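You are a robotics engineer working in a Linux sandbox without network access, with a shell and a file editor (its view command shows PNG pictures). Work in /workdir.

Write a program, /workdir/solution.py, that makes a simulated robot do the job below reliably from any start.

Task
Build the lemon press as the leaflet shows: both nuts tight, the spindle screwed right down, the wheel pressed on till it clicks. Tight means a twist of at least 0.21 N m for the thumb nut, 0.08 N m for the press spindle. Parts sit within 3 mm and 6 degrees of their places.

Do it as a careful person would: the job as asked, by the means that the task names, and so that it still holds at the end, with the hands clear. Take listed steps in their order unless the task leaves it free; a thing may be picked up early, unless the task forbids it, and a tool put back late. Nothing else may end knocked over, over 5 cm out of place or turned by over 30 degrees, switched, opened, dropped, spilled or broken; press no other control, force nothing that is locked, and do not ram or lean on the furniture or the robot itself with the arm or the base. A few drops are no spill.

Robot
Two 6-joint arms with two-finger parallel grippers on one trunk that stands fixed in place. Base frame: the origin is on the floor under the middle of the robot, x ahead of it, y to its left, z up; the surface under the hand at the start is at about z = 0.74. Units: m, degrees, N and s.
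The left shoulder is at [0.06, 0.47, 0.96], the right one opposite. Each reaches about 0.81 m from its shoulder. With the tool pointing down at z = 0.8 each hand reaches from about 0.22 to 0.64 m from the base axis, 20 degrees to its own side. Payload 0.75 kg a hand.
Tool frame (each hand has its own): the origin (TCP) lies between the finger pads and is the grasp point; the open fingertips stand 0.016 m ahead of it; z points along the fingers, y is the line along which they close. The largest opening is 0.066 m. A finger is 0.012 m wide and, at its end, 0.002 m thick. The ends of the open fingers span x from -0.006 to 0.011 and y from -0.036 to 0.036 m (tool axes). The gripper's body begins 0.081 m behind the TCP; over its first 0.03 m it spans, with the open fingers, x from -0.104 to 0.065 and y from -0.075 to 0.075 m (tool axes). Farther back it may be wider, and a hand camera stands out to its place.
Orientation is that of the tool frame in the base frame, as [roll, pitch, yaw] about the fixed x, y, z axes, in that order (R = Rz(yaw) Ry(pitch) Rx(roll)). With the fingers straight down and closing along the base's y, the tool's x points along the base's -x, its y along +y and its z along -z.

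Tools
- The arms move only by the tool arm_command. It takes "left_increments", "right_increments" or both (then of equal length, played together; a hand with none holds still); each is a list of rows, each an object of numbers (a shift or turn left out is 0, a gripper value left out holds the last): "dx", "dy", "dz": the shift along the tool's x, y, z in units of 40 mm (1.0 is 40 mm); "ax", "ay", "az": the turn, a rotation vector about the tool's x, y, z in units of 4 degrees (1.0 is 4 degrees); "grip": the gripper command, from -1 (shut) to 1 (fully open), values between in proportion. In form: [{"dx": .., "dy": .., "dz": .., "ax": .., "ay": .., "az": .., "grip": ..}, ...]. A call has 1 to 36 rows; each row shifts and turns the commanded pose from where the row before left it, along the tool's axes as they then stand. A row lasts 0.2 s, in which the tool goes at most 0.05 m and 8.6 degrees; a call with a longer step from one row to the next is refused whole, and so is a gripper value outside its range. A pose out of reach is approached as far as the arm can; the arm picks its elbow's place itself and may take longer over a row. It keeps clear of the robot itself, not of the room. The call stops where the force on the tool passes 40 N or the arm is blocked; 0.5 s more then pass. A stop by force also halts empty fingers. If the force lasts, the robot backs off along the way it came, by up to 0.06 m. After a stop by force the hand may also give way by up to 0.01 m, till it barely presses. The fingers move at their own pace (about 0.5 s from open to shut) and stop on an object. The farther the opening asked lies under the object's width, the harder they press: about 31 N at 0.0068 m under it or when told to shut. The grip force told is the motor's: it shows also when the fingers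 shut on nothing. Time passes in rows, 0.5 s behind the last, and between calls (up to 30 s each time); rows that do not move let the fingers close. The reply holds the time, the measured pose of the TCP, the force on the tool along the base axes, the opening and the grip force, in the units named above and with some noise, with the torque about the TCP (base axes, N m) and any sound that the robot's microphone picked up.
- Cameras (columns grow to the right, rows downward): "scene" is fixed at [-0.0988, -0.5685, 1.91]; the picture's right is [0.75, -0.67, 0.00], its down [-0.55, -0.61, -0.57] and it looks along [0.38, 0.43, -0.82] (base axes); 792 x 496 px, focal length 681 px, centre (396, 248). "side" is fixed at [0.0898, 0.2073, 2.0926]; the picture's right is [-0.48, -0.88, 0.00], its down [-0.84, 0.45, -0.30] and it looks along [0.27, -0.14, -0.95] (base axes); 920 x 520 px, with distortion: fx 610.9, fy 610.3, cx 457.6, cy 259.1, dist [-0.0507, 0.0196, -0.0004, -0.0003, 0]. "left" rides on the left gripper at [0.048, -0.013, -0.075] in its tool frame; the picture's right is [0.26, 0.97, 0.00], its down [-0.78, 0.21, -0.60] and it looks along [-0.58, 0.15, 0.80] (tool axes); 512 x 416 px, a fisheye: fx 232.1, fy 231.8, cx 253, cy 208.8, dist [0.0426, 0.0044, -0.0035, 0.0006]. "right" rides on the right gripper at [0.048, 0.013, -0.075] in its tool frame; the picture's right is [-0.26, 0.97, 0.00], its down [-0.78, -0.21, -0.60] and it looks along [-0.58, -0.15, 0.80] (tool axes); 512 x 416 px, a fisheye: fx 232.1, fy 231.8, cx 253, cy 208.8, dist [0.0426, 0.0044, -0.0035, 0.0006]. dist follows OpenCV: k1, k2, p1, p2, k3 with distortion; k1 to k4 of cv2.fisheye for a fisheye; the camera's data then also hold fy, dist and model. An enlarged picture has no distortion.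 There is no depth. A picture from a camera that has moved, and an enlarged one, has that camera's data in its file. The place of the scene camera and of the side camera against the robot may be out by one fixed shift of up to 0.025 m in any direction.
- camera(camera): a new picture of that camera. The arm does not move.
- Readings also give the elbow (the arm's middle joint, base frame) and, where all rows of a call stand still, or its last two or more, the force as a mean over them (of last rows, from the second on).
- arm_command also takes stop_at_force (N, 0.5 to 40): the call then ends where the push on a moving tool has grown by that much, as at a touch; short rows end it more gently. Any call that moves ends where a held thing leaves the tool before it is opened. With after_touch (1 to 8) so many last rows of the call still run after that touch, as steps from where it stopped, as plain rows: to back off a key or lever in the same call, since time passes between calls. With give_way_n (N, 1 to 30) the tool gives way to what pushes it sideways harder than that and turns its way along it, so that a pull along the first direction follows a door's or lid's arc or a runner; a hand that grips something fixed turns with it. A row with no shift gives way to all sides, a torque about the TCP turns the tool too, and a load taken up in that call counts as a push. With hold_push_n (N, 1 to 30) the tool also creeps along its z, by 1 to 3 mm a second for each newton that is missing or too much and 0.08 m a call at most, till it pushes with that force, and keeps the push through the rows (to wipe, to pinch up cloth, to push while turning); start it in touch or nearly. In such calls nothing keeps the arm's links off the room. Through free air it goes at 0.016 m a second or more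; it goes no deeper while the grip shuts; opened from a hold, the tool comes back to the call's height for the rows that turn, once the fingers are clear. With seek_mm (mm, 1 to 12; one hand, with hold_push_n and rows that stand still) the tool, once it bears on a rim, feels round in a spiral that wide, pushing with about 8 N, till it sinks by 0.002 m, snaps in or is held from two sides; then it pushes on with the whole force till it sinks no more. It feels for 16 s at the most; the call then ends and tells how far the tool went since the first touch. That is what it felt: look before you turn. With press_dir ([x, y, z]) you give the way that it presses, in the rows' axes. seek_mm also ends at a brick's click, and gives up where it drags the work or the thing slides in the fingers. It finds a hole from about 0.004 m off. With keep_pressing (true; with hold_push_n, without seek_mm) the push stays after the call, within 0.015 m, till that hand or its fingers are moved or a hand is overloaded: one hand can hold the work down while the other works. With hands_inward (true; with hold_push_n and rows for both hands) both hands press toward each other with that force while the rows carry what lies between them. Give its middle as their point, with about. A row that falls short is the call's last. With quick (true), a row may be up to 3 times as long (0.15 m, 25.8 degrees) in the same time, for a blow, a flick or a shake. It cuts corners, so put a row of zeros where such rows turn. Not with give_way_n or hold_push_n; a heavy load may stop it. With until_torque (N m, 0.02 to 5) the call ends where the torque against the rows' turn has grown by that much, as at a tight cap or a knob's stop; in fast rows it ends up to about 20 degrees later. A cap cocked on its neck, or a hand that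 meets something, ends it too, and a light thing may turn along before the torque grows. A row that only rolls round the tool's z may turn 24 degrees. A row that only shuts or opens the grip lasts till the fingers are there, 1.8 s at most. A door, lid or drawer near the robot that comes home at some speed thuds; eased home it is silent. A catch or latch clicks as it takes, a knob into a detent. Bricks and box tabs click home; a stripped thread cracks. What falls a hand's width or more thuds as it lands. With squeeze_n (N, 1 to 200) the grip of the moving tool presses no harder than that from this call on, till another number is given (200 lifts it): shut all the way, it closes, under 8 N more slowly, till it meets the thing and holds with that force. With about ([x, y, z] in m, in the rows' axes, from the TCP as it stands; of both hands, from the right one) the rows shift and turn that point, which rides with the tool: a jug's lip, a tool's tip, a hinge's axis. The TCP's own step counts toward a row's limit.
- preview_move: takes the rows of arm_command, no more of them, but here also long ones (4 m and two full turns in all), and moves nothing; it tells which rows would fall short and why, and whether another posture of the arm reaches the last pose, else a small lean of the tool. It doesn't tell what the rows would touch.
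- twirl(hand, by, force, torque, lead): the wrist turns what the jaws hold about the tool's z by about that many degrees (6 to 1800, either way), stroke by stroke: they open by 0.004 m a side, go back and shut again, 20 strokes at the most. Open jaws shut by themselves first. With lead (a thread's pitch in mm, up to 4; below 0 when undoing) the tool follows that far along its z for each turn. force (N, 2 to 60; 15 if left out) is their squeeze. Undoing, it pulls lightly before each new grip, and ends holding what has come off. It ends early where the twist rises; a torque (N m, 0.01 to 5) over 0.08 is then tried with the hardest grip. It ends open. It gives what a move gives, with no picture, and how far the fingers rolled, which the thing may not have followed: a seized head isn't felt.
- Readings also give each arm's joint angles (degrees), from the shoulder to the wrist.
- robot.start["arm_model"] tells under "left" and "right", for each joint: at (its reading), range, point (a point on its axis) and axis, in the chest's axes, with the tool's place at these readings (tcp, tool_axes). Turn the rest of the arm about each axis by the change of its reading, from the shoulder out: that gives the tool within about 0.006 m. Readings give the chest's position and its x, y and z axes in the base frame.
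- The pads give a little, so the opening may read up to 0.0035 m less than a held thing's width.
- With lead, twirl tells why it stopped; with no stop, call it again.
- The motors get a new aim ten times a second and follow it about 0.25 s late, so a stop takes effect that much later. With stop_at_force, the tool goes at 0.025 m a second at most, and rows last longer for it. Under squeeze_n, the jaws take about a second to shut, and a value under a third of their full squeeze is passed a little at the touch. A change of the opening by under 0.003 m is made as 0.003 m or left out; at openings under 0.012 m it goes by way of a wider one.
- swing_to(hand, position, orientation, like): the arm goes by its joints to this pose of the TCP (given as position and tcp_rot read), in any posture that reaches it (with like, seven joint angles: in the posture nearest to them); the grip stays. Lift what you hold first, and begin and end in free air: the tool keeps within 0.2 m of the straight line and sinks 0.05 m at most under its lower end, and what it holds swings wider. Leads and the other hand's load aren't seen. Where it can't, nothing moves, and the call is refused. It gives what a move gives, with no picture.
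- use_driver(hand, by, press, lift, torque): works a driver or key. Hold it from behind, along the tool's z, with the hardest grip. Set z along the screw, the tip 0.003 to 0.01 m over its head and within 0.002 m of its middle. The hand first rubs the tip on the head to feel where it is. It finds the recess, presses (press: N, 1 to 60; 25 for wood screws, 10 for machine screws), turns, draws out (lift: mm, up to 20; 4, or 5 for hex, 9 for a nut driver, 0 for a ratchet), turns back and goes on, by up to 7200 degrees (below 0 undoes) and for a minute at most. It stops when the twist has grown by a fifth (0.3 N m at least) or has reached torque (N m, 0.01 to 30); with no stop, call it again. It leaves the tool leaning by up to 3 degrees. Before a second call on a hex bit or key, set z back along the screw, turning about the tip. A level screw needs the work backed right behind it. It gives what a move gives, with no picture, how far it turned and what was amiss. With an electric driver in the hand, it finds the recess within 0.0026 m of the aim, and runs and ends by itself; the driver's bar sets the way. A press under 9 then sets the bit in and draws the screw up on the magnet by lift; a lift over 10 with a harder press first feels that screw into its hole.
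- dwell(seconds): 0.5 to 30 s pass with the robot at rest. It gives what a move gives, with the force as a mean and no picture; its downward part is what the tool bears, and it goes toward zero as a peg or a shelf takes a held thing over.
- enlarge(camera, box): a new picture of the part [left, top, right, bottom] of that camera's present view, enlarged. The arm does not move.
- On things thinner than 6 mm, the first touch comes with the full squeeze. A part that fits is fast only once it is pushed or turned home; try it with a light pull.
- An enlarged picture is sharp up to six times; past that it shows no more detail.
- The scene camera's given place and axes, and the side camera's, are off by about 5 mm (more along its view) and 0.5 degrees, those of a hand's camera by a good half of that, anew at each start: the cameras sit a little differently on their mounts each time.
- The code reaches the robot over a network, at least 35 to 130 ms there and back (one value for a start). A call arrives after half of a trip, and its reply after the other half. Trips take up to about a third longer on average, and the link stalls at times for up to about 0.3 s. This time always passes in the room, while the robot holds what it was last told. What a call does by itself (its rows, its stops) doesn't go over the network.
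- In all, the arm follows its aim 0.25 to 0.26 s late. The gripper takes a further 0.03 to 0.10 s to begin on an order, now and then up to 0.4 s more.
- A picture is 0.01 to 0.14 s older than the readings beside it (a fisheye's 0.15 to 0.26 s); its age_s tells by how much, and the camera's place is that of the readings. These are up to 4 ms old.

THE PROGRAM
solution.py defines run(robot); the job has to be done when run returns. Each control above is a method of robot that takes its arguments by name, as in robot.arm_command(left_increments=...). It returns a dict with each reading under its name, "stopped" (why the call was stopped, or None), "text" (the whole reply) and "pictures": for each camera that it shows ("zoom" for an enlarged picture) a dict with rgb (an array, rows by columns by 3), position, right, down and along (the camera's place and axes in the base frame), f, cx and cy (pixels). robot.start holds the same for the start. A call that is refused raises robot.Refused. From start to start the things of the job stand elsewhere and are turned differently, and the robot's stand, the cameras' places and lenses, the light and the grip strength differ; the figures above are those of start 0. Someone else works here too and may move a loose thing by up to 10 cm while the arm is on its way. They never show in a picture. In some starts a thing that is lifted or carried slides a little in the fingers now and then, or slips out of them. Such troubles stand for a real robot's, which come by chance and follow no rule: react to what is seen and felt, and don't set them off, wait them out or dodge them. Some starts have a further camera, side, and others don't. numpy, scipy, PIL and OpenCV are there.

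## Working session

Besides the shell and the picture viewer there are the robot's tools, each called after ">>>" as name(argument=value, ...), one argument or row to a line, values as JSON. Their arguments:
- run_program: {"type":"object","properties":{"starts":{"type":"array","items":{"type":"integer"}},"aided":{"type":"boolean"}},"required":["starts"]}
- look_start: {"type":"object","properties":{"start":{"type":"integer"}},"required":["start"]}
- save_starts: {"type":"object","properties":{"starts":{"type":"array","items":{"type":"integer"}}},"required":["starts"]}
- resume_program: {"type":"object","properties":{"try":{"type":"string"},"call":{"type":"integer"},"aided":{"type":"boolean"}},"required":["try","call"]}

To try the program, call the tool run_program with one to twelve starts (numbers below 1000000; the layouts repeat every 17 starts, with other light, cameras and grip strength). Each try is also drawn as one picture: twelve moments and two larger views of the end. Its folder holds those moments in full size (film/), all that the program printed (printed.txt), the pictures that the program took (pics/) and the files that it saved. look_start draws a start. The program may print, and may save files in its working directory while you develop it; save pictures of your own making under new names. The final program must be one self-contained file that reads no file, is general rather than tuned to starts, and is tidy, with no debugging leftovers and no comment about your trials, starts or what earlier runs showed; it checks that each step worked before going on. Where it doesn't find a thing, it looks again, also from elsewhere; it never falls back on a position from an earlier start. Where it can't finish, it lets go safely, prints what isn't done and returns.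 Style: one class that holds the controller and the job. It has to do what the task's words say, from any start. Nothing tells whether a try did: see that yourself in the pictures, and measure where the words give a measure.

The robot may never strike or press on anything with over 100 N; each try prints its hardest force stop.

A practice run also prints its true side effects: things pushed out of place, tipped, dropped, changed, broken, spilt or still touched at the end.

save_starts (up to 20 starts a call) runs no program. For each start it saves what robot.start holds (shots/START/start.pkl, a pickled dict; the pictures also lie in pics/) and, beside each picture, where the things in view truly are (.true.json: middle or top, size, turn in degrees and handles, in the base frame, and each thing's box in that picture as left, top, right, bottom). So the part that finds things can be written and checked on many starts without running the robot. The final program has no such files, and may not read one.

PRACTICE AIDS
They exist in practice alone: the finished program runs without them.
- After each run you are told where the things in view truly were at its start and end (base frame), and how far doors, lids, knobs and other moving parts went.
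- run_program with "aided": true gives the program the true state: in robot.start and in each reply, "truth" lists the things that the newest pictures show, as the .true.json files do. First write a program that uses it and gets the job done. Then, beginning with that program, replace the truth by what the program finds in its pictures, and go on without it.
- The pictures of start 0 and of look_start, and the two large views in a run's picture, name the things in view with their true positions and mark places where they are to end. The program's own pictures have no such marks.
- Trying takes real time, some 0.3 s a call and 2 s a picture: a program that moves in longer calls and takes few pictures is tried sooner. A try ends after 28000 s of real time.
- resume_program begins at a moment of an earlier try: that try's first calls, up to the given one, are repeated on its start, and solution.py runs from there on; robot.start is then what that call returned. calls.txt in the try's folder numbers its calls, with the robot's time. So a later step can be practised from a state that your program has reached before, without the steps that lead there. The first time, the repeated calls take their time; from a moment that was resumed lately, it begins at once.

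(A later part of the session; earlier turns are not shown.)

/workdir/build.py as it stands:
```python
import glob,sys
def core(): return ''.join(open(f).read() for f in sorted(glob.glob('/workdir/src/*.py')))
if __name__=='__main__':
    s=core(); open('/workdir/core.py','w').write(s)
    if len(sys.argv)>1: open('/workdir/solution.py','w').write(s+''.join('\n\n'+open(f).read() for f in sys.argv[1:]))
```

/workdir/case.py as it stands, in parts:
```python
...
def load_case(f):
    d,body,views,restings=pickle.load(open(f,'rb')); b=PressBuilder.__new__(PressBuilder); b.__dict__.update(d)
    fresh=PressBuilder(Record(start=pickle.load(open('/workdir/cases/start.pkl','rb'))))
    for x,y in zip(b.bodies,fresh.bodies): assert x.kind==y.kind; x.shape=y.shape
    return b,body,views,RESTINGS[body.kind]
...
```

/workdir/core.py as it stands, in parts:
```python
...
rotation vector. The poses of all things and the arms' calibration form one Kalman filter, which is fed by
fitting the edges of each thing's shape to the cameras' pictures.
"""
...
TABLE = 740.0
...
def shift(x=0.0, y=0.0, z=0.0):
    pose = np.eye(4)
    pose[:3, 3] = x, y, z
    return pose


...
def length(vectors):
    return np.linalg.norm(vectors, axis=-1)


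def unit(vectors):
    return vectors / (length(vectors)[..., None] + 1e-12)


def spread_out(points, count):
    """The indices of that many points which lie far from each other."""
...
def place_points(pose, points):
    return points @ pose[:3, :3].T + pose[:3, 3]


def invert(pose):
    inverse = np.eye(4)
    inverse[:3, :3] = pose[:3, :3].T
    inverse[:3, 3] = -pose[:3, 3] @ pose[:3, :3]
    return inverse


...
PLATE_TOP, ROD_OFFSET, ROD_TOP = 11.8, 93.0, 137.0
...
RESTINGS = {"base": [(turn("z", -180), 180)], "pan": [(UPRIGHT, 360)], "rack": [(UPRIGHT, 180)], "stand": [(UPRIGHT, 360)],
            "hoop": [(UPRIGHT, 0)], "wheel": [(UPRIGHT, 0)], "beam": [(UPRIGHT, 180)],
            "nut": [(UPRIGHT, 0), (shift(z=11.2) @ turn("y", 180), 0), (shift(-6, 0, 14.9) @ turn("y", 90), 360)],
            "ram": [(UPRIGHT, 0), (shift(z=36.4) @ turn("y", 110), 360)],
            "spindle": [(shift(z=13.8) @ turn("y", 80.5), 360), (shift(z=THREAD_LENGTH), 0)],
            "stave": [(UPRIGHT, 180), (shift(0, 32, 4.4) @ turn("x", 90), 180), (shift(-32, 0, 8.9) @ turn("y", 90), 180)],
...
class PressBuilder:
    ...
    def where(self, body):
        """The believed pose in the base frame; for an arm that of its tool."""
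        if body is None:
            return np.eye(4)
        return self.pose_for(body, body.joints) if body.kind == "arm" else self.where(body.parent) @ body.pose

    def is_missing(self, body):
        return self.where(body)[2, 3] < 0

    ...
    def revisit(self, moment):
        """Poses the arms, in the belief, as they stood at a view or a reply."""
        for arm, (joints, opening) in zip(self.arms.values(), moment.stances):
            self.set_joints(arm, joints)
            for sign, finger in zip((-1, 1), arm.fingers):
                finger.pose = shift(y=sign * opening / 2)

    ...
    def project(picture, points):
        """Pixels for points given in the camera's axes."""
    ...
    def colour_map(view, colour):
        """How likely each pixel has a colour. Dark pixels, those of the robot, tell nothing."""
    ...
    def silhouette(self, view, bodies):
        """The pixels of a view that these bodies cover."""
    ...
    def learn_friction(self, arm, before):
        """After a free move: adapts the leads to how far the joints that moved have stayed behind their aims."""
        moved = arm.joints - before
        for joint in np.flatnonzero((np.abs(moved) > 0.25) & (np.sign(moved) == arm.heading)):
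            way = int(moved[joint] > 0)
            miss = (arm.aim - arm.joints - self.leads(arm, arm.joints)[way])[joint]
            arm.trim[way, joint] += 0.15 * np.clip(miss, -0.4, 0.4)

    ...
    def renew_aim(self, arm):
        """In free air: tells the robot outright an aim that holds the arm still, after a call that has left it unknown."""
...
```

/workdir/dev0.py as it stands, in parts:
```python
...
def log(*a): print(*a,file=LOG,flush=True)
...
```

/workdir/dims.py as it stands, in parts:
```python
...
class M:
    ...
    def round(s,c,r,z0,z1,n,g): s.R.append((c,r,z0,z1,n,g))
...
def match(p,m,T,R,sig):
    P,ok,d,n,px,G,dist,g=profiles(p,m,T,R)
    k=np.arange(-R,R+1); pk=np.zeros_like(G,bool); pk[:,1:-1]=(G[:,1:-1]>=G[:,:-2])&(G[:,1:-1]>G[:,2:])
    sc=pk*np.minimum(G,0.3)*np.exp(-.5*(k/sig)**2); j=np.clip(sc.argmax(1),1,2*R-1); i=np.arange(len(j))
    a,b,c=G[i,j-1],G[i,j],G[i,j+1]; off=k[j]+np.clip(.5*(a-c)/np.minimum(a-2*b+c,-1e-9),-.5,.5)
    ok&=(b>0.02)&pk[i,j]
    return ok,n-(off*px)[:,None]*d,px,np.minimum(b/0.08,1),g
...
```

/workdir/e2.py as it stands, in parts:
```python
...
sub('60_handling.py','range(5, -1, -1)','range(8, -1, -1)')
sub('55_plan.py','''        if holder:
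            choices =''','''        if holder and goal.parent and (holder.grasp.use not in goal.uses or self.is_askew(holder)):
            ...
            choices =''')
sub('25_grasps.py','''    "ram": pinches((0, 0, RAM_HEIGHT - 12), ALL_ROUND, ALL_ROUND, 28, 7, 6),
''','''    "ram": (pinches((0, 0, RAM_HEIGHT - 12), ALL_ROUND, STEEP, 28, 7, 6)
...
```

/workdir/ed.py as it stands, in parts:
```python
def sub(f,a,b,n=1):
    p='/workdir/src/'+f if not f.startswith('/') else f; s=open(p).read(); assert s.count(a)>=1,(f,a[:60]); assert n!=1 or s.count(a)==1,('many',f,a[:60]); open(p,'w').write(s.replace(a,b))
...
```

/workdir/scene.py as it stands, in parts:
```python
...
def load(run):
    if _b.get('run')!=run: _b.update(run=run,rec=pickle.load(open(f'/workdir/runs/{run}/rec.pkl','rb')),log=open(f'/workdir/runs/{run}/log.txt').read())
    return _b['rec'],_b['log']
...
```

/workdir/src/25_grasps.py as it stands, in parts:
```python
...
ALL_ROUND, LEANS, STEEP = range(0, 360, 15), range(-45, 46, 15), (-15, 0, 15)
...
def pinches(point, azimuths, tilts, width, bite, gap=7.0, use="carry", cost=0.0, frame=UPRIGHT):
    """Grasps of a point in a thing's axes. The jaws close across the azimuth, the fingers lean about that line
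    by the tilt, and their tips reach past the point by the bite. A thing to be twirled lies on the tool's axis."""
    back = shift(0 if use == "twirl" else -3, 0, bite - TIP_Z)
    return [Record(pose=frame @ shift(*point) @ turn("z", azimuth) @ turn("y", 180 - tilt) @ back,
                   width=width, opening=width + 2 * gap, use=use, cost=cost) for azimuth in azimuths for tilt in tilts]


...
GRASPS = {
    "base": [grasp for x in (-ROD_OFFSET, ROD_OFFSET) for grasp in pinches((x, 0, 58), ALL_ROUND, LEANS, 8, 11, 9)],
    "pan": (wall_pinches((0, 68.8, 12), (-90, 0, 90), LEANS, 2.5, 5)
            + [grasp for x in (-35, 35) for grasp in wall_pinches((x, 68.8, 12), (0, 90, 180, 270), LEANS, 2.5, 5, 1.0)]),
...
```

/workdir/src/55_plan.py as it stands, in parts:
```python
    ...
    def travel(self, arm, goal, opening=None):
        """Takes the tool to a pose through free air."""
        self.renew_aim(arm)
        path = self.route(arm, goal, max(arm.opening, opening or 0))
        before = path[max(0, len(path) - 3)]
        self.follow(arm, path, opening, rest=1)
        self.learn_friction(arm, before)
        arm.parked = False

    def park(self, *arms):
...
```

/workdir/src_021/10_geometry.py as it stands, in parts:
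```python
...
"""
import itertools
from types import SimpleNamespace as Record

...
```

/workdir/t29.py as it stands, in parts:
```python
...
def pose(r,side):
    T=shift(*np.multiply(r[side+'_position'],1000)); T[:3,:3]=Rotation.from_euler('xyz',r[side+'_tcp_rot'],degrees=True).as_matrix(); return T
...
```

```bash
cd /workdir; for s in 79 80 81 82 83 84 85 86 87 88; do echo "== $s"; grep -n "INJECT\|TROUBLE\|> search \| find .*True\|^DROP " runs/023_start$s/log.txt | grep -v "injected drop" | awk -F: '$1>30' | cut -c1-110 | uniq -f1 | sed 's/  */ /g' | tr '\n' ';' | sed 's/DROP /\nDROP /g' | cut -c1-420; echo; done; ls runs/023_start79/film | head -20
```

```text
== 79
69: TROUBLE close_in the nut is not where it was;71: [60 t118]> search nut;80: [67] find nut -> True [322.7 78.4 740. 0. 0. 0. ] cpu0.8;246: TROUBLE put_in the stave does not go in;364: TROUBLE check_seat the stave is not seated;392: TROUBLE put_in the stave sticks on its way in;640:
DROP hoop;641:INJECT row 7 of 20;644: [544 t741]> search hoop;652: [551] find hoop -> True [556.3 299.8 740. -12.6 0. 0. ] ;682: TROUBLE check_seat the hoop is not seated;728:
DROP ram;729:INJECT row 4 of 23;732: [617 t837]> search ram;740: [624] find ram -> True [566.9 470. 740. -5.3 0. 0. ] cpu1.7;822:
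DROP tube;823:INJECT row 7 of 15;826: [693 t944]> search tube;863: [731] find tube -> True [640.3 360.3 749. -89.9 90. 0. ] cpu6.4;865: TROUBLE set_aside the tube lies out of the hands' reach;

== 80
470:
DROP hoop;471:INJECT row 2 of 19;474: [397 t565]> search hoop;482: [404] find hoop -> True [525.5 299.5 740. 0.1 0. 0. ] ;525:
DROP ram;526:INJECT row 5 of 22;529: [437 t627]> search ram;537: [444] find ram -> True [445.3 456.5 740. -14.9 0. 0. ] cpu1.8;586:
DROP tube;587:INJECT row 5 of 21;590: [488 t703]> search tube;697: TROUBLE put_in the beam sticks on its way in;977:
DROP spindle;978:INJECT row 2 of 11;981: [868 t1252]> search spindle;1029: TROUBLE search the spindle cannot be found;

== 81
69: TROUBLE close_in the nut has been moved;81: TROUBLE close_in the nut is not where it was;83: [58 t123]> search nut;92: [65] find nut -> True [309.2 102.6 740. -0. 0. 0. ] cpu0.8;187: TROUBLE draw_base_near the arm could not go where it was sent;191: TROUBLE travel a move was refused: it found no way there; nothing moved;

== 82
491:
DROP hoop;492:INJECT row 4 of 20;495: [409 t594]> search hoop;503: [416] find hoop -> True [455.2 302.1 740. -2.4 0. 0. ] ;546:
DROP ram;547:INJECT row 11 of 31;550: [450 t660]> search ram;558: [457] find ram -> True [492.2 408.4 776.4 -12.1 70. 178.6] cpu2.0;827: TROUBLE set_aside no hand can take the ram where it belongs;

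== 83
470:
DROP hoop;471:INJECT row 4 of 18;474: [377 t526]> search hoop;482: [384] find hoop -> True [493.9 198.9 740. -2. 0. 0. ] ;525:
DROP ram;526:INJECT row 14 of 22;529: [423 t593]> search ram;575: TROUBLE search the ram cannot be found;

== 84
531:
DROP ram;532:INJECT row 2 of 26;535: [445 t655]> search ram;543: [452] find ram -> True [520.5 491.2 740. -0.5 0. 0. ] cpu1.6;624:
DROP tube;625:INJECT row 13 of 14;628: [516 t760]> search tube;654:
DROP beam;655:INJECT row 2 of 18;658: [533 t785]> search beam;672: [540] find beam -> True [ 507.6 -140.4 740. 89. 0. 0. ] cpu0.9;815:
DROP nut;816:INJECT row 5 of 18;819: [678 t1006]> search nut;827: [685] find nut -> True [ 426.1 -200.5 740. -20.5 0. 0. ] cpu0.9;930: TROUBLE close_in the spindle has been moved;947:
DROP spindle;948:INJECT row 3 of 27;951: [802 t1196]> search spindle;992: TROUBLE search the spindle cannot be found;

== 85
470:
DROP hoop;471:INJECT row 5 of 19;474: [394 t561]> search hoop;488: [401] find hoop -> True [490. 153.1 740. -10.2 0. 0. ] ;601:
DROP tube;602:INJECT row 6 of 18;605: [507 t721]> search tube;652: TROUBLE search the tube cannot be found;

== 86
488:
DROP hoop;489:INJECT row 15 of 22;492: [423 t596]> search hoop;538: TROUBLE search the hoop cannot be found;

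== 87
111: TROUBLE close_in the pan is not where it was;113: [108 t185]> search pan;121: [114] find pan -> True [ 341.7 -139.9 740. -91.3 0. 0. ] cpu1.6;424:TROUBLE travel the arm was stopped: stopped in row 7 (left hand): the held thing left the tool; the comman;426: [357 t490]> search stave;548:
DROP hoop;549:INJECT row 10 of 20;552: [445 t613]> search hoop;566: [452] find hoop -> True [414. 234.3 740. -21.5 0. 0. ] cpu0.8;572: TROUBLE close_in the hoop is not where it was;574: [454 t632]> search hoop;588: [460] find hoop -> True [413.4 233. 740. -21.5 0. 0. ] cpu0.7;594: TROUBLE close_in the hoop is not where it was;596: [462 t649]> search hoop;610: [468] find hoop -> True [413.6 233. 740. -21.5 0. 0. ] cpu

== 88
470:
DROP hoop;471:INJECT row 3 of 21;474: [369 t530]> search hoop;488: [376] find hoop -> True [479.7 217.4 740. -11. 0. 0. ] ;531:
DROP ram;532:INJECT row 5 of 23;535: [411 t591]> search ram;543: [418] find ram -> True [468.1 415.9 740. -8.6 0. 0. ] cpu1.6;555:TROUBLE travel the arm was stopped: stopped in row 6 (left hand): the held thing left the tool; the comman;557: [429 t619]> search ram;565: [436] find ram -> True [473.3 417.9 740. -8.7 0. 0. ] cpu1.4;654:
DROP tube;655:INJECT row 4 of 21;658: [512 t734]> search tube;689: [550] find tube -> True [ 525.3 -311.8 749. 28. 90. 0. ] cpu6.0;758:
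DROP beam;759:INJECT row 6 of 26;762: [616 t907]> search beam;770: [623] find beam -> True [ 560.8 -393.3 740. 4.1 0. 0. ] cpu0.7;799: TROUBLE put_in the beam sticks on its way in;878:
DROP nut;879:INJECT row 5 of 12;882: [700 t1011]> search nut;896: [707] find nut -> True [274.4 216.8 740. -0.8 0. 0. ] cpu1.1;1216:
DROP wheel;1217:INJECT row 2 of 25;1220: [1075 t1589]> search wheel;1228: [1082] find wheel -> True [ 383.5 -378.5 740. 11. 0. 0. ] ;

00_0s.png
01_37s.png
02_90s.png
03_135s.png
04_197s.png
05_244s.png
06_338s.png
07_418s.png
08_575s.png
09_789s.png
10_875s.png
11_1009s.png
```

```bash
cd /workdir && cat > m3.py <<'EOF'
# montage of the look_round views after given search calls: m3.py run:call ...
import sys,pickle,cv2,numpy as np
rows=[]
for a in sys.argv[1:]:
    run,k=a.split(':'); k=int(k); rec=pickle.load(open(f'runs/{run}/rec.pkl','rb')); ims=[]
    for j in range(k+1,len(rec)):
        for side,p in rec[j]['pictures'].items():
            if 'belief' in rec[j] and len(ims)<3:
                im=cv2.imdecode(p['rgb'],1)[:300,50:460,::-1].copy(); cv2.putText(im,f'{run[-2:]}:{j}',(2,14),0,.5,(0,255,255),1); ims.append(im)
    rows.append(np.hstack(ims+[np.zeros_like(ims[0])]*(3-len(ims))))
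cv2.imwrite('v/a.png',np.vstack(rows))
EOF
python3 m3.py 023_start79:693 023_start80:868 023_start84:802 023_start85:507
```

```text
(no output)
```

View /workdir/v/a.png

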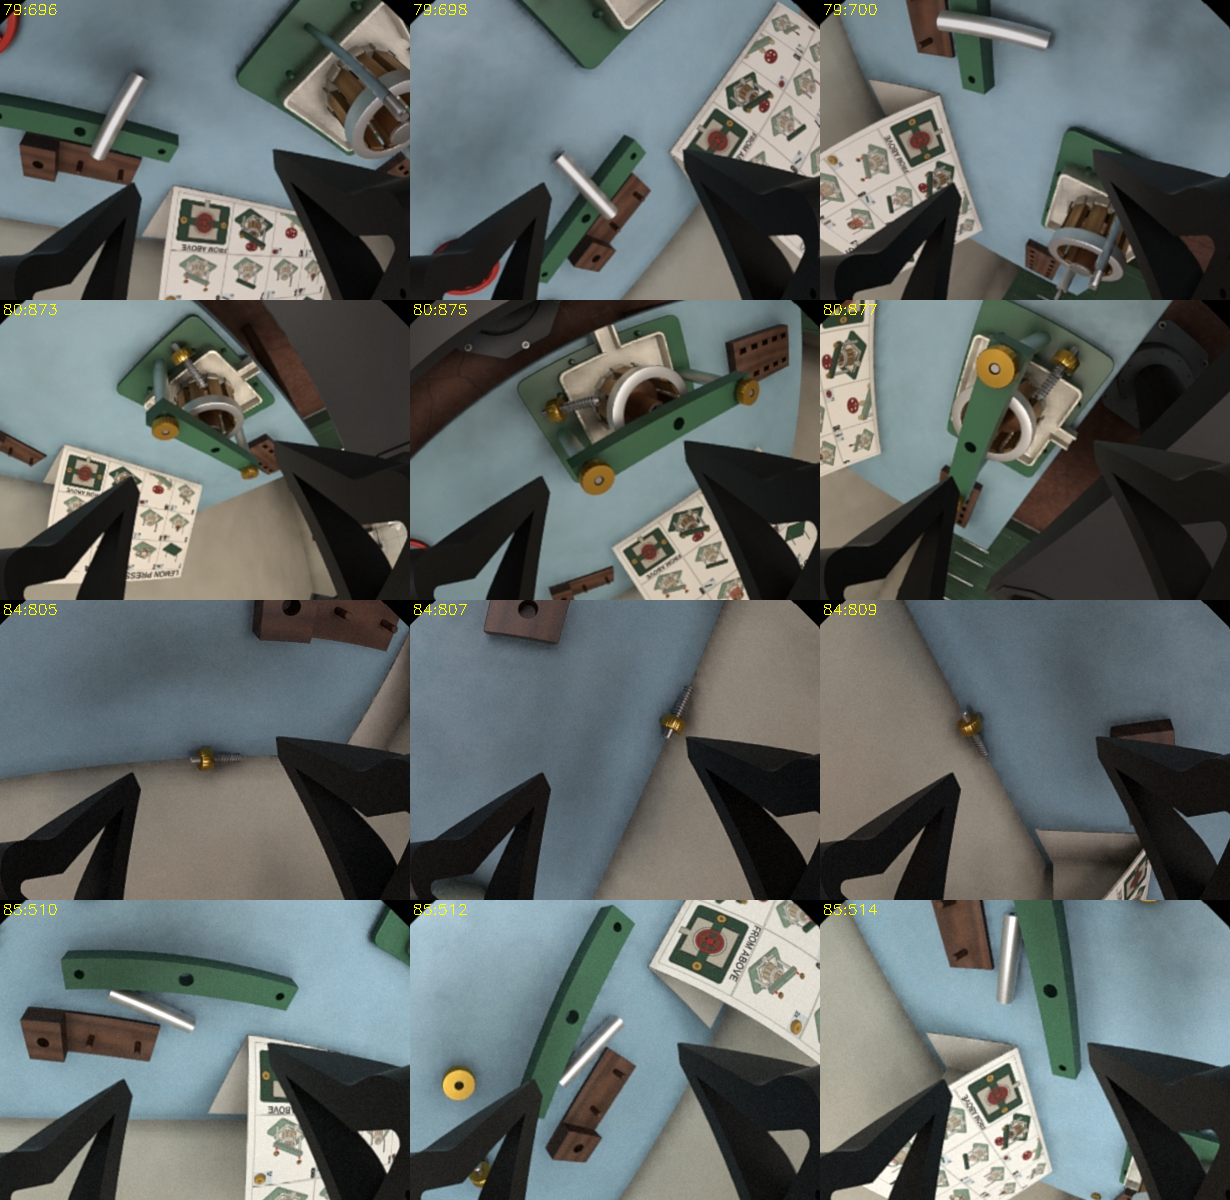

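```bash
cd /workdir && cat > m4.py <<'EOF'
# one zoomed look_round view per case: m4.py run:call:index ...
import sys,pickle,cv2,numpy as np
ims=[]
for a in sys.argv[1:]:
    run,k,n=a.split(':'); k=int(k); rec=pickle.load(open(f'runs/{run}/rec.pkl','rb'))
    js=[j for j in range(k+1,len(rec)) if 'belief' in rec[j]][:3]
    for i in n:
        j=js[int(i)]; p=list(rec[j]['pictures'].values())[0]
        im=cv2.imdecode(p['rgb'],1)[:270,90:420,::-1].copy(); cv2.putText(im,f'{run[-2:]}:{j}',(2,14),0,.5,(0,255,255),1); ims.append(im)
while len(ims)%4: ims.append(np.zeros_like(ims[0]))
cv2.imwrite('v/a.png',np.vstack([np.hstack(ims[i:i+4]) for i in range(0,len(ims),4)]))
EOF
python3 m4.py 023_start82:450:01 023_start83:423:01 023_start86:423:01 023_start87:445:01 022_start70:221:01 022_start75:397:01 022_start76:226:01 023_start87:357:01
```

```text
(no output)
```

View /workdir/v/a.png

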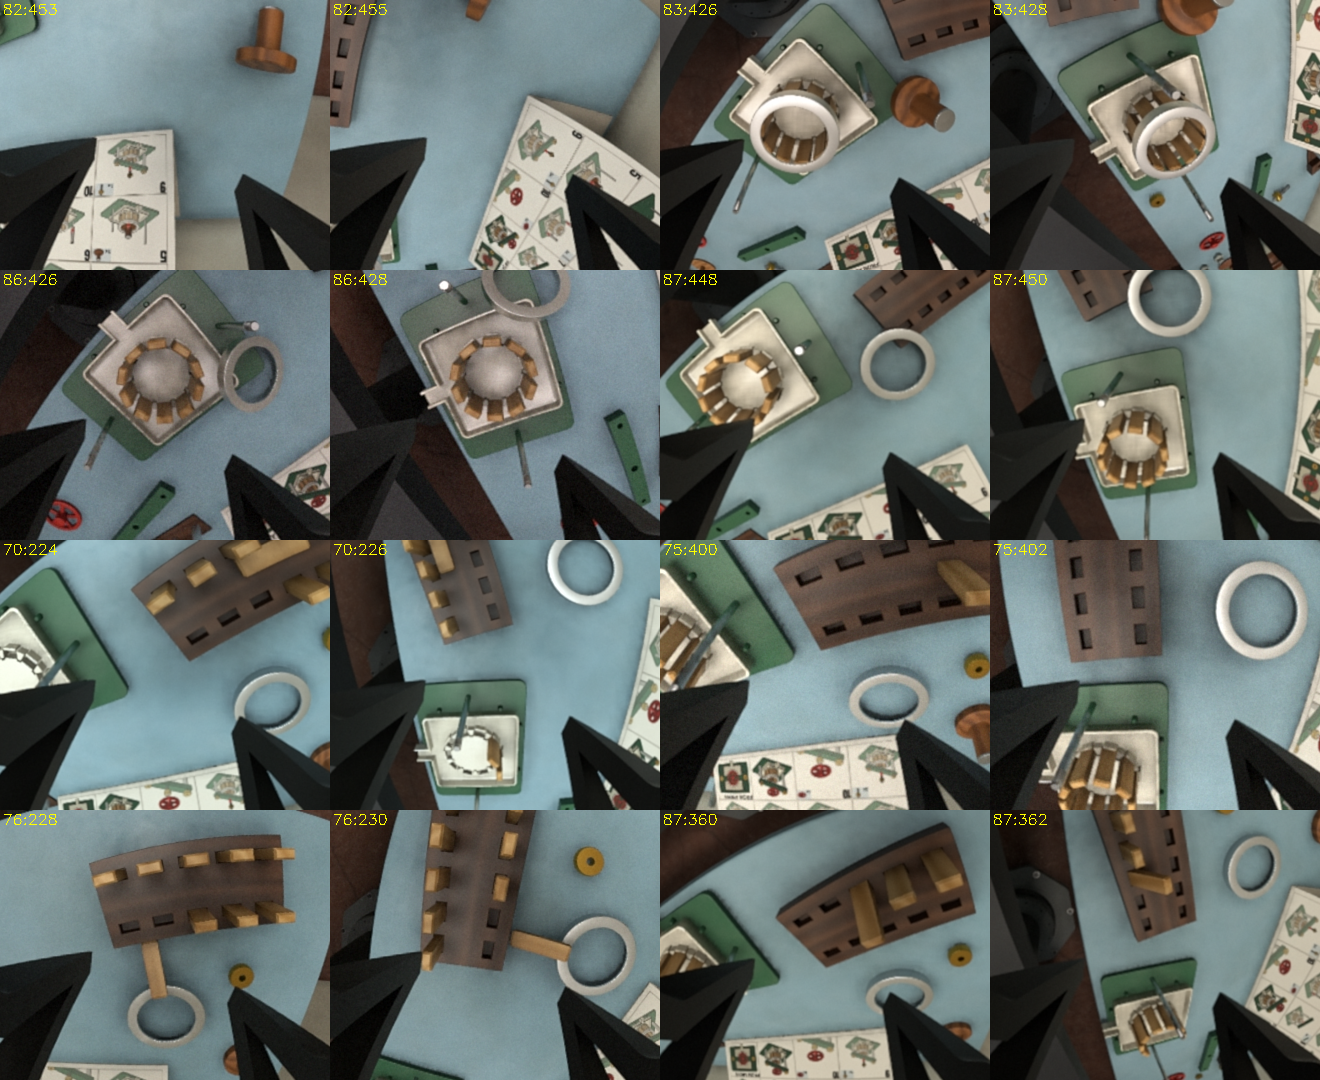

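```bash
cd /workdir && sed -n 108,196p runs/023_start81/log.txt | grep -v "confirm\|settle" | cut -c1-170 | tail -32; python3 - <<'EOF'
import pickle
rec=pickle.load(open('/workdir/runs/023_start81/rec.pkl','rb'))
for k in range(len(rec)-12,len(rec)):
    r=rec[k]; print(k,r.get('name'),{x:r.get(x) for x in ('left_joint angles','right_joint angles','left_grip_width','right_grip_width')}); 
    t=[l for l in r.get('text','').splitlines() if not l.startswith(('left','right','chest','time'))]
    if t: print('    ',t)
print(rec[-1].keys())
EOF
cat replay.py case.py
```

```text
 [120 t225]> close_in R pan .
  [122] travel R -> None miss [-1.1 -0.6 -2.5] n2 
  [129] set_grip R ->  open 2.4 f 33.1 
[131] plan pan -> <right cost 1.64 tilt 0/1 carry>  
[132] travel R -> None miss [-0.3 -1.3 -3.4] n1 cpu1.4
[133 t244]> put_in R . [ 0.   0.  11.8  0.   0.   0. ]
 [133 t244]> line_up R . [ 0.   0.  11.8  0.   0.   0. ] (0,0)
 [140] lower R -> -0.94 miss [-0.3 -0.6 -0.9] n1 
 [142] lower R -> 1.41 miss [-0.2 -0.   1.4] n1 
 [143] set_grip R ->  open 12.5 f 0.1 
 [144 t257]> check_seat R pan .
[145 t257]> draw_base_near
 [145] plan_base -> # 1 
 [147] travel R -> None miss [-0.7  0.3  1.5] n2 
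 [147 t264]> close_in L base .
  [148] travel L -> None miss [ 0.  -0.2 -0.6] n1 
  [154] set_grip L ->  open 7.7 f 33.7 
 [154 t276]> close_in R base .
  [155] travel R -> None miss [-0.2 -0.9  0.8] n1 
  [160] set_grip R ->  open 7.7 f 33.0 
 [163] set_grip L ->  open 25.8 f 0.0 
 [166] set_grip R ->  open 25.8 f 0.0 
 TROUBLE draw_base_near the arm could not go where it was sent
[167 t294]> recover
[167 t294]> draw_base_near
 [167] plan_base -> # 1 
 TROUBLE travel a move was refused: it found no way there; nothing moved
[167 t294]> recover
[167 t294]> draw_base_near
 [167] plan_base -> # 1 
 TROUBLE travel a move was refused: it found no way there; nothing moved
[167 t294]> recover
156 None {'left_joint angles': None, 'right_joint angles': None, 'left_grip_width': None, 'right_grip_width': None}
     ['taken']
157 None {'left_joint angles': [56.9, 35.9, 0.0, 95.0, -22.6, 73.2, 154.9], 'right_joint angles': [68.8, 37.1, 0.0, 85.4, -30.8, 43.8, 76.9], 'left_grip_width': 0.0077, 'right_grip_width': 0.0264}
158 None {'left_joint angles': None, 'right_joint angles': None, 'left_grip_width': None, 'right_grip_width': None}
     ['taken']
159 None {'left_joint angles': [56.9, 35.9, 0.0, 95.0, -22.6, 73.2, 154.9], 'right_joint angles': [67.9, 40.2, 0.0, 83.5, -31.4, 42.4, 76.9], 'left_grip_width': 0.0077, 'right_grip_width': 0.0264}
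160 None {'left_joint angles': [56.9, 35.9, 0.0, 95.0, -22.6, 73.2, 154.9], 'right_joint angles': [67.9, 40.3, 0.0, 83.4, -31.5, 42.6, 77.0], 'left_grip_width': 0.0077, 'right_grip_width': 0.0077}
161 None {'left_joint angles': [56.9, 36.0, 0.0, 94.7, -22.6, 73.5, 154.9], 'right_joint angles': [67.8, 40.0, 0.0, 84.0, -31.9, 41.9, 77.0], 'left_grip_width': 0.0077, 'right_grip_width': 0.0077}
162 None {'left_joint angles': [56.9, 36.1, 0.0, 94.7, -22.6, 73.6, 155.0], 'right_joint angles': [67.8, 39.9, 0.0, 84.2, -32.2, 41.7, 77.3], 'left_grip_width': 0.0077, 'right_grip_width': 0.0077}
163 None {'left_joint angles': [57.1, 36.1, 0.0, 94.3, -22.3, 73.6, 155.0], 'right_joint angles': [67.8, 39.9, 0.0, 84.3, -32.2, 41.6, 77.3], 'left_grip_width': 0.0258, 'right_grip_width': 0.0077}
164 None {'left_joint angles': [58.9, 34.7, 0.0, 88.2, -21.2, 80.4, 154.2], 'right_joint angles': [67.8, 39.9, 0.0, 84.3, -32.2, 41.6, 77.3], 'left_grip_width': 0.0258, 'right_grip_width': 0.0077}
165 None {'left_joint angles': [58.9, 34.6, 0.0, 88.1, -21.2, 80.5, 154.2], 'right_joint angles': [67.7, 39.5, 0.0, 85.0, -32.3, 40.6, 77.4], 'left_grip_width': 0.0258, 'right_grip_width': 0.0078}
166 None {'left_joint angles': [59.0, 34.6, 0.0, 88.1, -21.2, 80.5, 154.2], 'right_joint angles': [67.5, 38.2, 0.0, 85.1, -32.1, 41.2, 77.7], 'left_grip_width': 0.0258, 'right_grip_width': 0.0258}
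167 None {'left_joint angles': [59.0, 34.6, 0.0, 88.1, -21.2, 80.5, 154.2], 'right_joint angles': [67.5, 37.5, 0.0, 85.0, -31.6, 41.6, 77.1], 'left_grip_width': 0.0258, 'right_grip_width': 0.0258}
dict_keys(['stopped', 'text', 'time_s', 'left_position', 'left_tcp_rot', 'left_force', 'left_ft_torque', 'left_grip_width', 'left_grip_force', 'left_joint angles', 'left_elbow', 'right_position', 'right_tcp_rot', 'right_force', 'right_ft_torque', 'right_grip_width', 'right_grip_force', 'right_joint angles', 'right_elbow', 'right hand out of reach, approached as far as the arm can', "right joints allow a turn about the tool's z of", 'chest position', 'chest axes', 'call', 'args', 'tag', 'pictures'])
# replay a run with its own solution.py on recorded replies; dump the state at each find() after the survey into cases/
import sys,pickle,glob,re,os,numpy as np,cv2,types
run=sys.argv[1]; call=int(sys.argv[2]); D=f'/workdir/runs/{run}'
src=open(D+'/solution.py').read(); src=src[:src.index('import pickle, time, traceback')]
m=types.ModuleType('old'); sys.modules['old']=m; exec(src,m.__dict__)
rec=pickle.load(open(D+'/rec.pkl','rb'))
steps='survey fit_pan fit_staves fit_hoop fit_ram fit_tubes fit_beam fit_nuts fit_spindle fit_wheel stand_down'.split()
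k,name,f=max((int(x.group(2)),x.group(1),f) for f in glob.glob(D+'/after_*') for x in [re.search(r'after_(\w+)_(\d+).pkl',f)] if int(x.group(2))<=call)
class Stop(Exception): pass
class R:
    Refused=Stop
    def __getattr__(s,n):
        def g(**a):
            global k; k+=1
            if k>=len(rec) or k>end: raise Stop
            r=dict(rec[k]); assert r['call']==n,(k,n,r['call']); r['pictures']={c:dict(p,rgb=cv2.imdecode(p['rgb'],1)) for c,p in r['pictures'].items()}; return r
        return g
end=int(sys.argv[3])
b=m.PressBuilder.__new__(m.PressBuilder); b.__dict__.update(pickle.load(open(f,'rb'))); b.robot=R()
find=m.PressBuilder.find
def f2(s,body,views,restings):
    r=s.robot; s.robot=None
    for v in views+[a.view for a in s.arms.values()]: v.slopes={}; v.colours={}
    pickle.dump((s.__dict__,body,views,restings),open(f'/workdir/cases/{run}_{body.kind}_{k}.pkl','wb')); s.robot=r
    x=find(s,body,views,restings); print(k,body.kind,x,s.where(body)[:3,3].round(),flush=True); return x
m.PressBuilder.find=f2
try:
    for n in steps[steps.index(name)+1:]: getattr(b,n)()
except (Stop,m.PressBuilder.Trouble) as e: print('end',k,repr(e))
from off import *
import sys
np.set_printoptions(precision=2,suppress=True,linewidth=200)
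def load_case(f):
    d,body,views,restings=pickle.load(open(f,'rb')); b=PressBuilder.__new__(PressBuilder); b.__dict__.update(d)
    fresh=PressBuilder(Record(start=pickle.load(open('/workdir/cases/start.pkl','rb'))))
    for x,y in zip(b.bodies,fresh.bodies): assert x.kind==y.kind; x.shape=y.shape
    return b,body,views,RESTINGS[body.kind]
def why(b,body,views,restings,talk=True):
    C=sorted((g for v in views for g in sum((b.candidates(v,body,*r) for r in restings),[])),key=lambda g:-g[0])
    for s,p,v in C[:14*talk]: print(round(float(s),2),place_points(p,body.shape.middle).round(),p[:3,2],[v is w for w in views].index(True))
    ob,rs,ev=b.observe,b.resemblance,b.evidence; tr=[]
    b.observe=lambda *a:(tr.append(round(float(r:=ob(*a)),2)),r)[1]; b.resemblance=lambda *a:(tr.append(np.round(r:=rs(*a),2)),r)[1]
    def e(v,x):
        tr.clear(); r=ev(v,x)
        if tr and tr[0][0]>=.5 and talk: print([v is w for w in views].index(True),place_points(b.where(x),x.shape.middle).round(),b.where(x)[:3,2],round(float(r),2),*tr)
        return r
    b.evidence=e; print('FOUND',b.find(body,views,restings),place_points(b.where(body),body.shape.middle).round(),b.where(body)[:3,2])
if __name__=='__main__':
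    for f in sys.argv[1:]:
        if f!='-q': print(f); why(*load_case(f),'-q' not in sys.argv)
```

```bash
cd /workdir && python3 - <<'EOF'
import pickle
rec=pickle.load(open('/workdir/runs/023_start81/rec.pkl','rb'))
for k in (160,161,162,163,165,166,167):
    r=rec[k]; print(k,r['call'],{a:(len(b) if isinstance(b,list) else b) for a,b in r['args'].items()},r['left_position'],r['right_position'],r['left_force'],r['right_force']); 
    print('    ',[l for l in r['text'].splitlines() if not l.startswith(('left_','right_','chest','time'))])
EOF
grep -n "BASE\|plan_base\|> draw_base" runs/023_start81/log.txt | head; sed -n 93,107p runs/023_start81/log.txt | grep -v confirm | cut -c1-150; cat runs/023_start81/calls.txt | sed -n 160,172p | cut -c1-220
```

```text
160 arm_command {'right_increments': 1} [0.3284, 0.1928, 0.8005] [0.3318, 0.0103, 0.8066] [-0.4, -1.6, 5.8] [-5.0, -8.2, 4.5]
     ["right joints allow a turn about the tool's z of: [90.0, -30.0]"]
161 arm_command {'left_increments': 25, 'right_increments': 25} [0.3284, 0.1925, 0.8006] [0.3319, 0.01, 0.8067] [-1.9, 6.5, 3.0] [4.6, 15.2, -4.7]
     ['left hand out of reach, approached as far as the arm can: row 2 (row 2: the arm would meet the other arm; short by 0.004 m and 0.0 degrees)', "left joints allow a turn about the tool's z of: [330.0, -20.0]", "right joints allow a turn about the tool's z of: [90.0, -30.0]"]
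162 arm_command {'left_increments': 1} [0.3285, 0.1923, 0.8007] [0.3319, 0.0098, 0.8067] [-2.9, 9.2, -3.3] [5.4, 13.9, -5.2]
     ["left joints allow a turn about the tool's z of: [330.0, -20.0]"]
163 arm_command {'left_increments': 1} [0.3282, 0.1896, 0.8014] [0.3318, 0.0098, 0.8068] [-0.9, 1.5, -0.3] [5.2, 15.2, -8.7]
     ["left joints allow a turn about the tool's z of: [330.0, -20.0]"]
165 arm_command {'right_increments': 1} [0.3273, 0.164, 0.8384] [0.332, 0.0095, 0.807] [0.1, 0.0, -2.5] [7.3, 17.9, -13.7]
     ["right joints allow a turn about the tool's z of: [0.0, -20.0]"]
166 arm_command {'right_increments': 1} [0.3273, 0.1636, 0.8388] [0.3338, 0.0097, 0.819] [0.1, 1.1, -2.4] [0.3, 3.2, -2.6]
     ["right joints allow a turn about the tool's z of: [0.0, -20.0]"]
167 arm_command {'right_increments': 7} [0.3274, 0.1634, 0.839] [0.3341, 0.0096, 0.8244] [0.0, 0.1, -2.8] [0.6, 2.6, -3.3]
     ['right hand out of reach, approached as far as the arm can: row 1 (row 1: the arm would meet the other arm; short by 0.013 m and 1.0 degrees)', "right joints allow a turn about the tool's z of: [0.0, -20.0]"]
32:[32 t50]> draw_base_near
33: [32] plan_base -> # 1 
71:[56 t120]> draw_base_near
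72: [56] plan_base -> # 1 
93:[65 t139]> draw_base_near
94: [65] plan_base -> # 1 
168:[145 t257]> draw_base_near
169: [145] plan_base -> # 1 
189:[167 t294]> draw_base_near
190: [167] plan_base -> # 1 
[65 t139]> draw_base_near
 [65] plan_base -> # 1 
 [65 t139]> set_aside nut . #
  [65] plan nut -> <left cost 0.01 tilt 0/0 shift>  
  [65] plan nut -> <right cost 0.55 tilt 15/15 shift>  
  [65] plan nut -> <right cost 0.55 tilt 15/15 shift>  
  [65 t139]> pick R nut .
   [66] travel L -> None miss [-0.2  0.7  0.8] n1 
   [66 t146]> close_in R nut .
    [67] travel R -> None miss [ 1.8  0.5 -0.3] n1 
    [70] settle R -> None miss [-0.6 -0.7 -0.6] n0 
    [72] settle R -> None miss [ 0.9 -0.4 -0.5] n1 
    [73] set_grip R ->  open 29.0 f 32.9 
160 286.2 s arm_command
161 287.2 s arm_command
162 288.1 s arm_command
163 289.1 s arm_command
164 291.1 s arm_command
165 292.0 s arm_command
166 293.0 s arm_command
167 293.9 s arm_command
```

```bash
cd /workdir && df -h . | tail -1 && python3 - <<'EOF'
from ed import *
sub('25_grasps.py','''    "base": [grasp for x in (-ROD_OFFSET, ROD_OFFSET) for grasp in pinches((x, 0, 58), ALL_ROUND, LEANS, 8, 11, 9)],''',
'''    "base": [grasp for x in (-ROD_OFFSET, ROD_OFFSET) for grasp in pinches((x, 0, 58), ALL_ROUND, LEANS, 8, 11, 9)
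             if grasp.pose[0, 2] * x < 1],''')
sub('55_plan.py','''        """Takes the tool to a pose through free air."""
        self.renew_aim(arm)
''','''        """Takes the tool to a pose through free air. An arm that is too hemmed in to renew its aim does so there."""
        with contextlib.suppress(self.Trouble):
            self.renew_aim(arm)
''')
sub('55_plan.py','''        self.learn_friction(arm, before)
        arm.parked = False''','''        self.learn_friction(arm, before)
        arm.parked = False
        self.renew_aim(arm)''')
sub('10_geometry.py','import itertools\n','import contextlib\nimport itertools\n')
s=open('replay.py').read()
s=s.replace("    pickle.dump((s.__dict__,body,views,restings),open(f'/workdir/cases/{run}_{body.kind}_{k}.pkl','wb')); s.robot=r",
"""    allv=list({id(v):v for v in views+[a.view for a in s.arms.values()]}.values()); keep=[v.image for v in allv]
    for v in allv: v.image=None
    pickle.dump((s.__dict__,body,views,restings),open(f'/workdir/cases/{run}_{body.kind}_{k}.pkl','wb')); s.robot=r
    for v,i in zip(allv,keep): v.image=i""").replace("for v in views+[a.view for a in s.arms.values()]: v.slopes={}; v.colours={}","for v in views+[a.view for a in s.arms.values()]: v.slopes={}; v.colours={}")
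s=s.replace("except (Stop,m.PressBuilder.Trouble) as e:","except (Stop,m.PressBuilder.Trouble,AssertionError) as e:").replace("Refused=Stop","Refused=KeyError")
open('replay.py','w').write(s)
s=open('case.py').read()
s=s.replace("    return b,body,views,RESTINGS","    for v in views: v.image=cv2.GaussianBlur(v.picture['rgb'].astype(np.float32),(0,0),0.7)\n    return b,body,views,RESTINGS")
open('case.py','w').write(s)
EOF
cat > allcases.py <<'EOF'
import glob,re,sys
for d in sorted(glob.glob('runs/02[23]_start*')):
    L=open(d+'/log.txt').read().split('\n'); step=None; jobs={}
    for i,l in enumerate(L):
        if l.startswith('====='): step=int(l.split()[2])
        m=re.match(r'\s*\[(\d+)\] find (\w+)',l)
        if m and step>0: jobs.setdefault(step,[]).append(int(m[1]))
    for st,ks in jobs.items(): print(d[5:],st,min(max(ks),ks[min(len(ks)-1,3)])+1)
EOF
python3 allcases.py > v/jobs.txt; wc -l v/jobs.txt; rm -f cases/02[23]_*; export OMP_NUM_THREADS=1; (cat v/jobs.txt | xargs -P2 -L1 sh -c 'timeout 400 python3 replay.py $0 $1 $2 2>&1 | sed "s/^/$0 /"' > v/replays.txt 2>&1 &) ; sleep 5; echo started
```

```text
/dev/vda        252G   14G   68G  17% /
56 v/jobs.txt
started
```

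```bash
cd /workdir && cat > ff.py <<'EOF'
# free-pose finder prototype
from case import *
def novelty(self, view, body):
    def odds(colour):
        share = self.colour_map(view, colour)
        return share / (1.02 - share)
    self.revisit(view)
    known, covered = np.zeros((2, *view.image.shape[:2]), np.float32)
    for other in self.bodies:
        if other.kind in RESTINGS and other is not body and not self.is_missing(other):
            outline = cv2.dilate(self.silhouette(view, [other]), np.ones((5, 5)))
            known, covered = np.max([known] + [outline * odds(colour) for colour in set(other.shape.colours)], axis=0), np.maximum(covered, outline)
    wide, maps = np.ones((int(7 * body.shape.half.min()),) * 2), {}
    for colour in set(body.shape.colours):
        widespread = cv2.morphologyEx(cv2.blur(odds(colour), (9, 9)), cv2.MORPH_OPEN, wide)
        chance = odds(colour) / (odds(colour) + np.maximum(known, 2 * widespread) + 1)
        maps[colour] = np.maximum(2 * chance - 1, 0.4 * covered - 1) * (1 - self.colour_map(view, "dark"))
    return maps
def free_guesses(self, body, views, talk=False):
    shape, chance = body.shape, np.random.default_rng(0)
    picks = spread_out(shape.skin, 90)
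    points, normals, colours = shape.skin[picks] - shape.middle, shape.normals[picks], shape.colours[picks]
    looks = []
    for view in views:
        maps = novelty(self, view, body)
        looks.append((view, invert(self.where(view.camera)), {c: cv2.GaussianBlur(m, (0, 0), 1.5) for c, m in maps.items()}))
    def sample(view, to_camera, image, places):
        return cv2.remap(image, self.project(view.picture, place_points(to_camera, places)).astype(np.float32), None, cv2.INTER_LINEAR, borderValue=0)
    def scores(turns, middles):
        places, total = points @ turns.transpose(0, 2, 1) + middles[:, None], 0
        for view, to_camera, maps in looks:
            toward = invert(to_camera)[:3, 3] - middles
            if length(toward[0]) < 450:
                facing = np.maximum(0, np.einsum("nij,ni->nj", turns, unit(toward)) @ normals.T)
                total += sum((sample(view, to_camera, maps[c], places[:, colours == c]) * facing[:, colours == c]).sum(axis=1) for c in maps)
        return 4 * total / len(picks) - 0.05 * np.maximum(0, TABLE - places[..., 2].min(axis=1)) - 0.001 * (middles[:, 2] - TABLE)
    grid = np.stack(np.meshgrid(np.arange(self.front, 800, 5), np.arange(-700, self.left_edge, 5), indexing="ij"), axis=-1)
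    layers = []
    heights = range(5, 100, 12)
    for z in heights:
        g = np.dstack([grid, np.full(grid.shape[:2], TABLE + z)])
        vote = sum(sample(v, t, np.max(list(m.values()), axis=0), g) * (length(g - invert(t)[:3, 3]) < 450) for v, t, m in looks)
        layers.append(cv2.GaussianBlur(np.float32(np.maximum(0, vote - 1)), (0, 0), shape.radius / 12) * (1 - z / 300))
    best, level = np.max(layers, axis=0), np.argmax(layers, axis=0)
    found = []
    for _ in range(4):
        i, j = np.unravel_index(best.argmax(), best.shape)
        if best[i, j] <= 0: break
        seed = np.r_[grid[i, j], TABLE + heights[level[i, j]]]; vote = best[i, j]
        best[length(grid - grid[i, j]) < shape.radius + 10] = 0
        turns, middles = Rotation.random(1500, random_state=0).as_matrix(), seed + chance.normal(0, [0.35 * shape.radius] * 2 + [8], (1500, 3))
        for step in np.geomspace(0.3, 0.03, 12):
            keep = np.argsort(-scores(turns, middles))[:25].repeat(12)
            steps = chance.normal(0, step, (len(keep), 6)) * (np.arange(len(keep)) % 12 > 0)[:, None]
            turns, middles = Rotation.from_rotvec(steps[:, 3:]).as_matrix() @ turns[keep], middles[keep] + 0.7 * shape.radius * steps[:, :3]
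        sc = scores(turns, middles); k = sc.argmax()
        pose = shift(*middles[k]); pose[:3, :3] = turns[k]
        found.append((sc[k], pose @ shift(*-shape.middle), vote))
    return found, looks
if __name__ == '__main__':
    rows = []
    for f in sys.argv[1:]:
        b, body, views, rest = load_case(f); t0 = time.time()
        found, looks = free_guesses(b, body, views); print(f, f'{time.time()-t0:.1f}s')
        for s, p, v in found: print(f'   {s:.2f} vote {v:.2f}', place_points(p, body.shape.middle).round(), p[:3, 2])
        s, p, _ = max(found, key=lambda x: x[0]); ims = []
        for view, tc, maps in looks[:3]:
            px = b.project(view.picture, place_points(tc @ p, body.shape.skin[::3])); c = np.int32(px.mean(0)).clip([70, 70], [442, 346])
            im = view.picture['rgb'][..., ::-1].copy(); m = cv2.cvtColor(np.uint8(127 + 127 * np.max(list(maps.values()), axis=0)), cv2.COLOR_GRAY2BGR)
            for x, y in np.int32(px + .5).clip(0, [511, 415]): im[y, x] = 255, 0, 255
            ims += [cv2.resize(a[c[1] - 70:c[1] + 70, c[0] - 70:c[0] + 70], (210, 210)) for a in (im, m)]
        rows.append(np.hstack(ims + [ims[0] * 0] * (6 - len(ims))))
    cv2.imwrite('v/a.png', np.vstack(rows))
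EOF
sleep 420; cat v/replays.txt | grep -v " end " | cut -c5-70 | column -c 200 | head -60
```

```text
bash: column: command not found
```

```bash
cd /workdir && pgrep -f replay.py | wc -l; grep -v " end " v/replays.txt | sed 's/_start/:/; s/  */ /g; s/\.//g' | paste -sd' ' | fold -w 2000 | cut -c1-3000; grep " end " v/replays.txt | grep -v "Stop()" | cut -c1-100
```

```text
7
022:68 586 beam True [ 503 -149 740] 022:68 751 nut True [ 460 -216 740] 022:68 51 nut True [326 55 740] 022:68 147 pan True [ 363 -213 740] 022:68 880 spindle True [ 505 -280 754] 022:68 1028 wheel True [ 413 -332 740] 022:69 74 nut True [367 0 740] 022:69 454 hoop True [494 371 740] 022:69 641 beam True [ 478 -219 740] 022:69 500 ram True [589 469 740] 022:69 685 nut True [422 282 740] 022:70 73 nut True [296 -31 751] 022:70 134 pan True [ 342 -140 740] 022:69 951 spindle True [ 465 -207 754] 022:69 1008 spindle False [ 0 0 -5000] 022:69 1037 spindle False [ 0 0 -5000] 022:69 1063 spindle False [ 0 0 -5000] 022:70 228 stave False [ 0 0 -5000] 022:70 258 stave False [ 0 0 -5000] 022:70 284 stave False [ 0 0 -5000] 022:71 50 nut True [287 189 740] 022:71 123 pan True [ 415 -211 740] 022:72 75 nut True [ 337 -154 740] 022:71 460 tube True [ 531 -262 749] 022:72 554 tube True [509 42 749] 022:73 74 nut True [289 -53 740] 022:73 138 pan True [ 385 -182 740] 022:74 50 nut True [379 58 740] 022:74 84 nut True [320 -30 740]
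022_start69 end 1063 Trouble('the spindle cannot be found')
022_start70 end 284 Trouble('the stave cannot be found')
```

```bash
cd /workdir && export OMP_NUM_THREADS=1; python3 build.py; python3 ff.py cases/022_start69_spindle_1008.pkl cases/022_start70_stave_228.pkl cases/022_start71_tube_460.pkl cases/022_start68_beam_586.pkl cases/022_start69_hoop_454.pkl
```

```text
cases/022_start69_spindle_1008.pkl 2.0s
   1.02 vote 0.47 [611. 231. 756.] [ 0.3  -0.89  0.33]
   1.35 vote 0.38 [655.  89. 765.] [-0.91 -0.23 -0.35]
   1.41 vote 0.36 [619.  97. 758.] [ 0.68 -0.61  0.4 ]
   0.95 vote 0.36 [606. 200. 753.] [ 0.09 -0.96  0.25]
cases/022_start70_stave_228.pkl 1.8s
   0.72 vote 0.01 [316. 350. 763.] [-0.23  0.97  0.1 ]
   0.72 vote 0.00 [316. 350. 763.] [-0.25  0.96  0.14]
   0.66 vote 0.00 [318. 349. 761.] [ 0.19 -0.89 -0.4 ]
   0.71 vote 0.00 [316. 349. 765.] [-0.24  0.97  0.09]
cases/022_start71_tube_460.pkl 2.4s
   2.19 vote 0.48 [ 629. -124.  761.] [ 0.94 -0.2   0.27]
   2.32 vote 0.34 [590. -84. 754.] [-0.13  0.98  0.14]
   2.21 vote 0.33 [589. -36. 756.] [-0.17  0.97  0.2 ]
   2.34 vote 0.24 [588. -86. 756.] [-0.12  0.98  0.18]
cases/022_start68_beam_586.pkl 2.0s
   1.91 vote 0.17 [ 502. -142.  757.] [-0.94 -0.05  0.35]
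   1.74 vote 0.09 [ 506. -157.  753.] [ 0.03 -0.02  1.  ]
   1.69 vote 0.05 [ 507. -157.  754.] [-0.05 -0.04  1.  ]
   -0.23 vote 0.03 [685. 114. 853.] [ 0.54 -0.73 -0.42]
cases/022_start69_hoop_454.pkl 2.8s
   1.78 vote 0.38 [497. 371. 749.] [-0.12  0.03 -0.99]
   1.95 vote 0.29 [496. 371. 751.] [-0.12  0.02 -0.99]
   1.76 vote 0.28 [492. 371. 756.] [0.17 0.01 0.99]
   1.75 vote 0.18 [490. 372. 756.] [ 0.19 -0.04  0.98]
```

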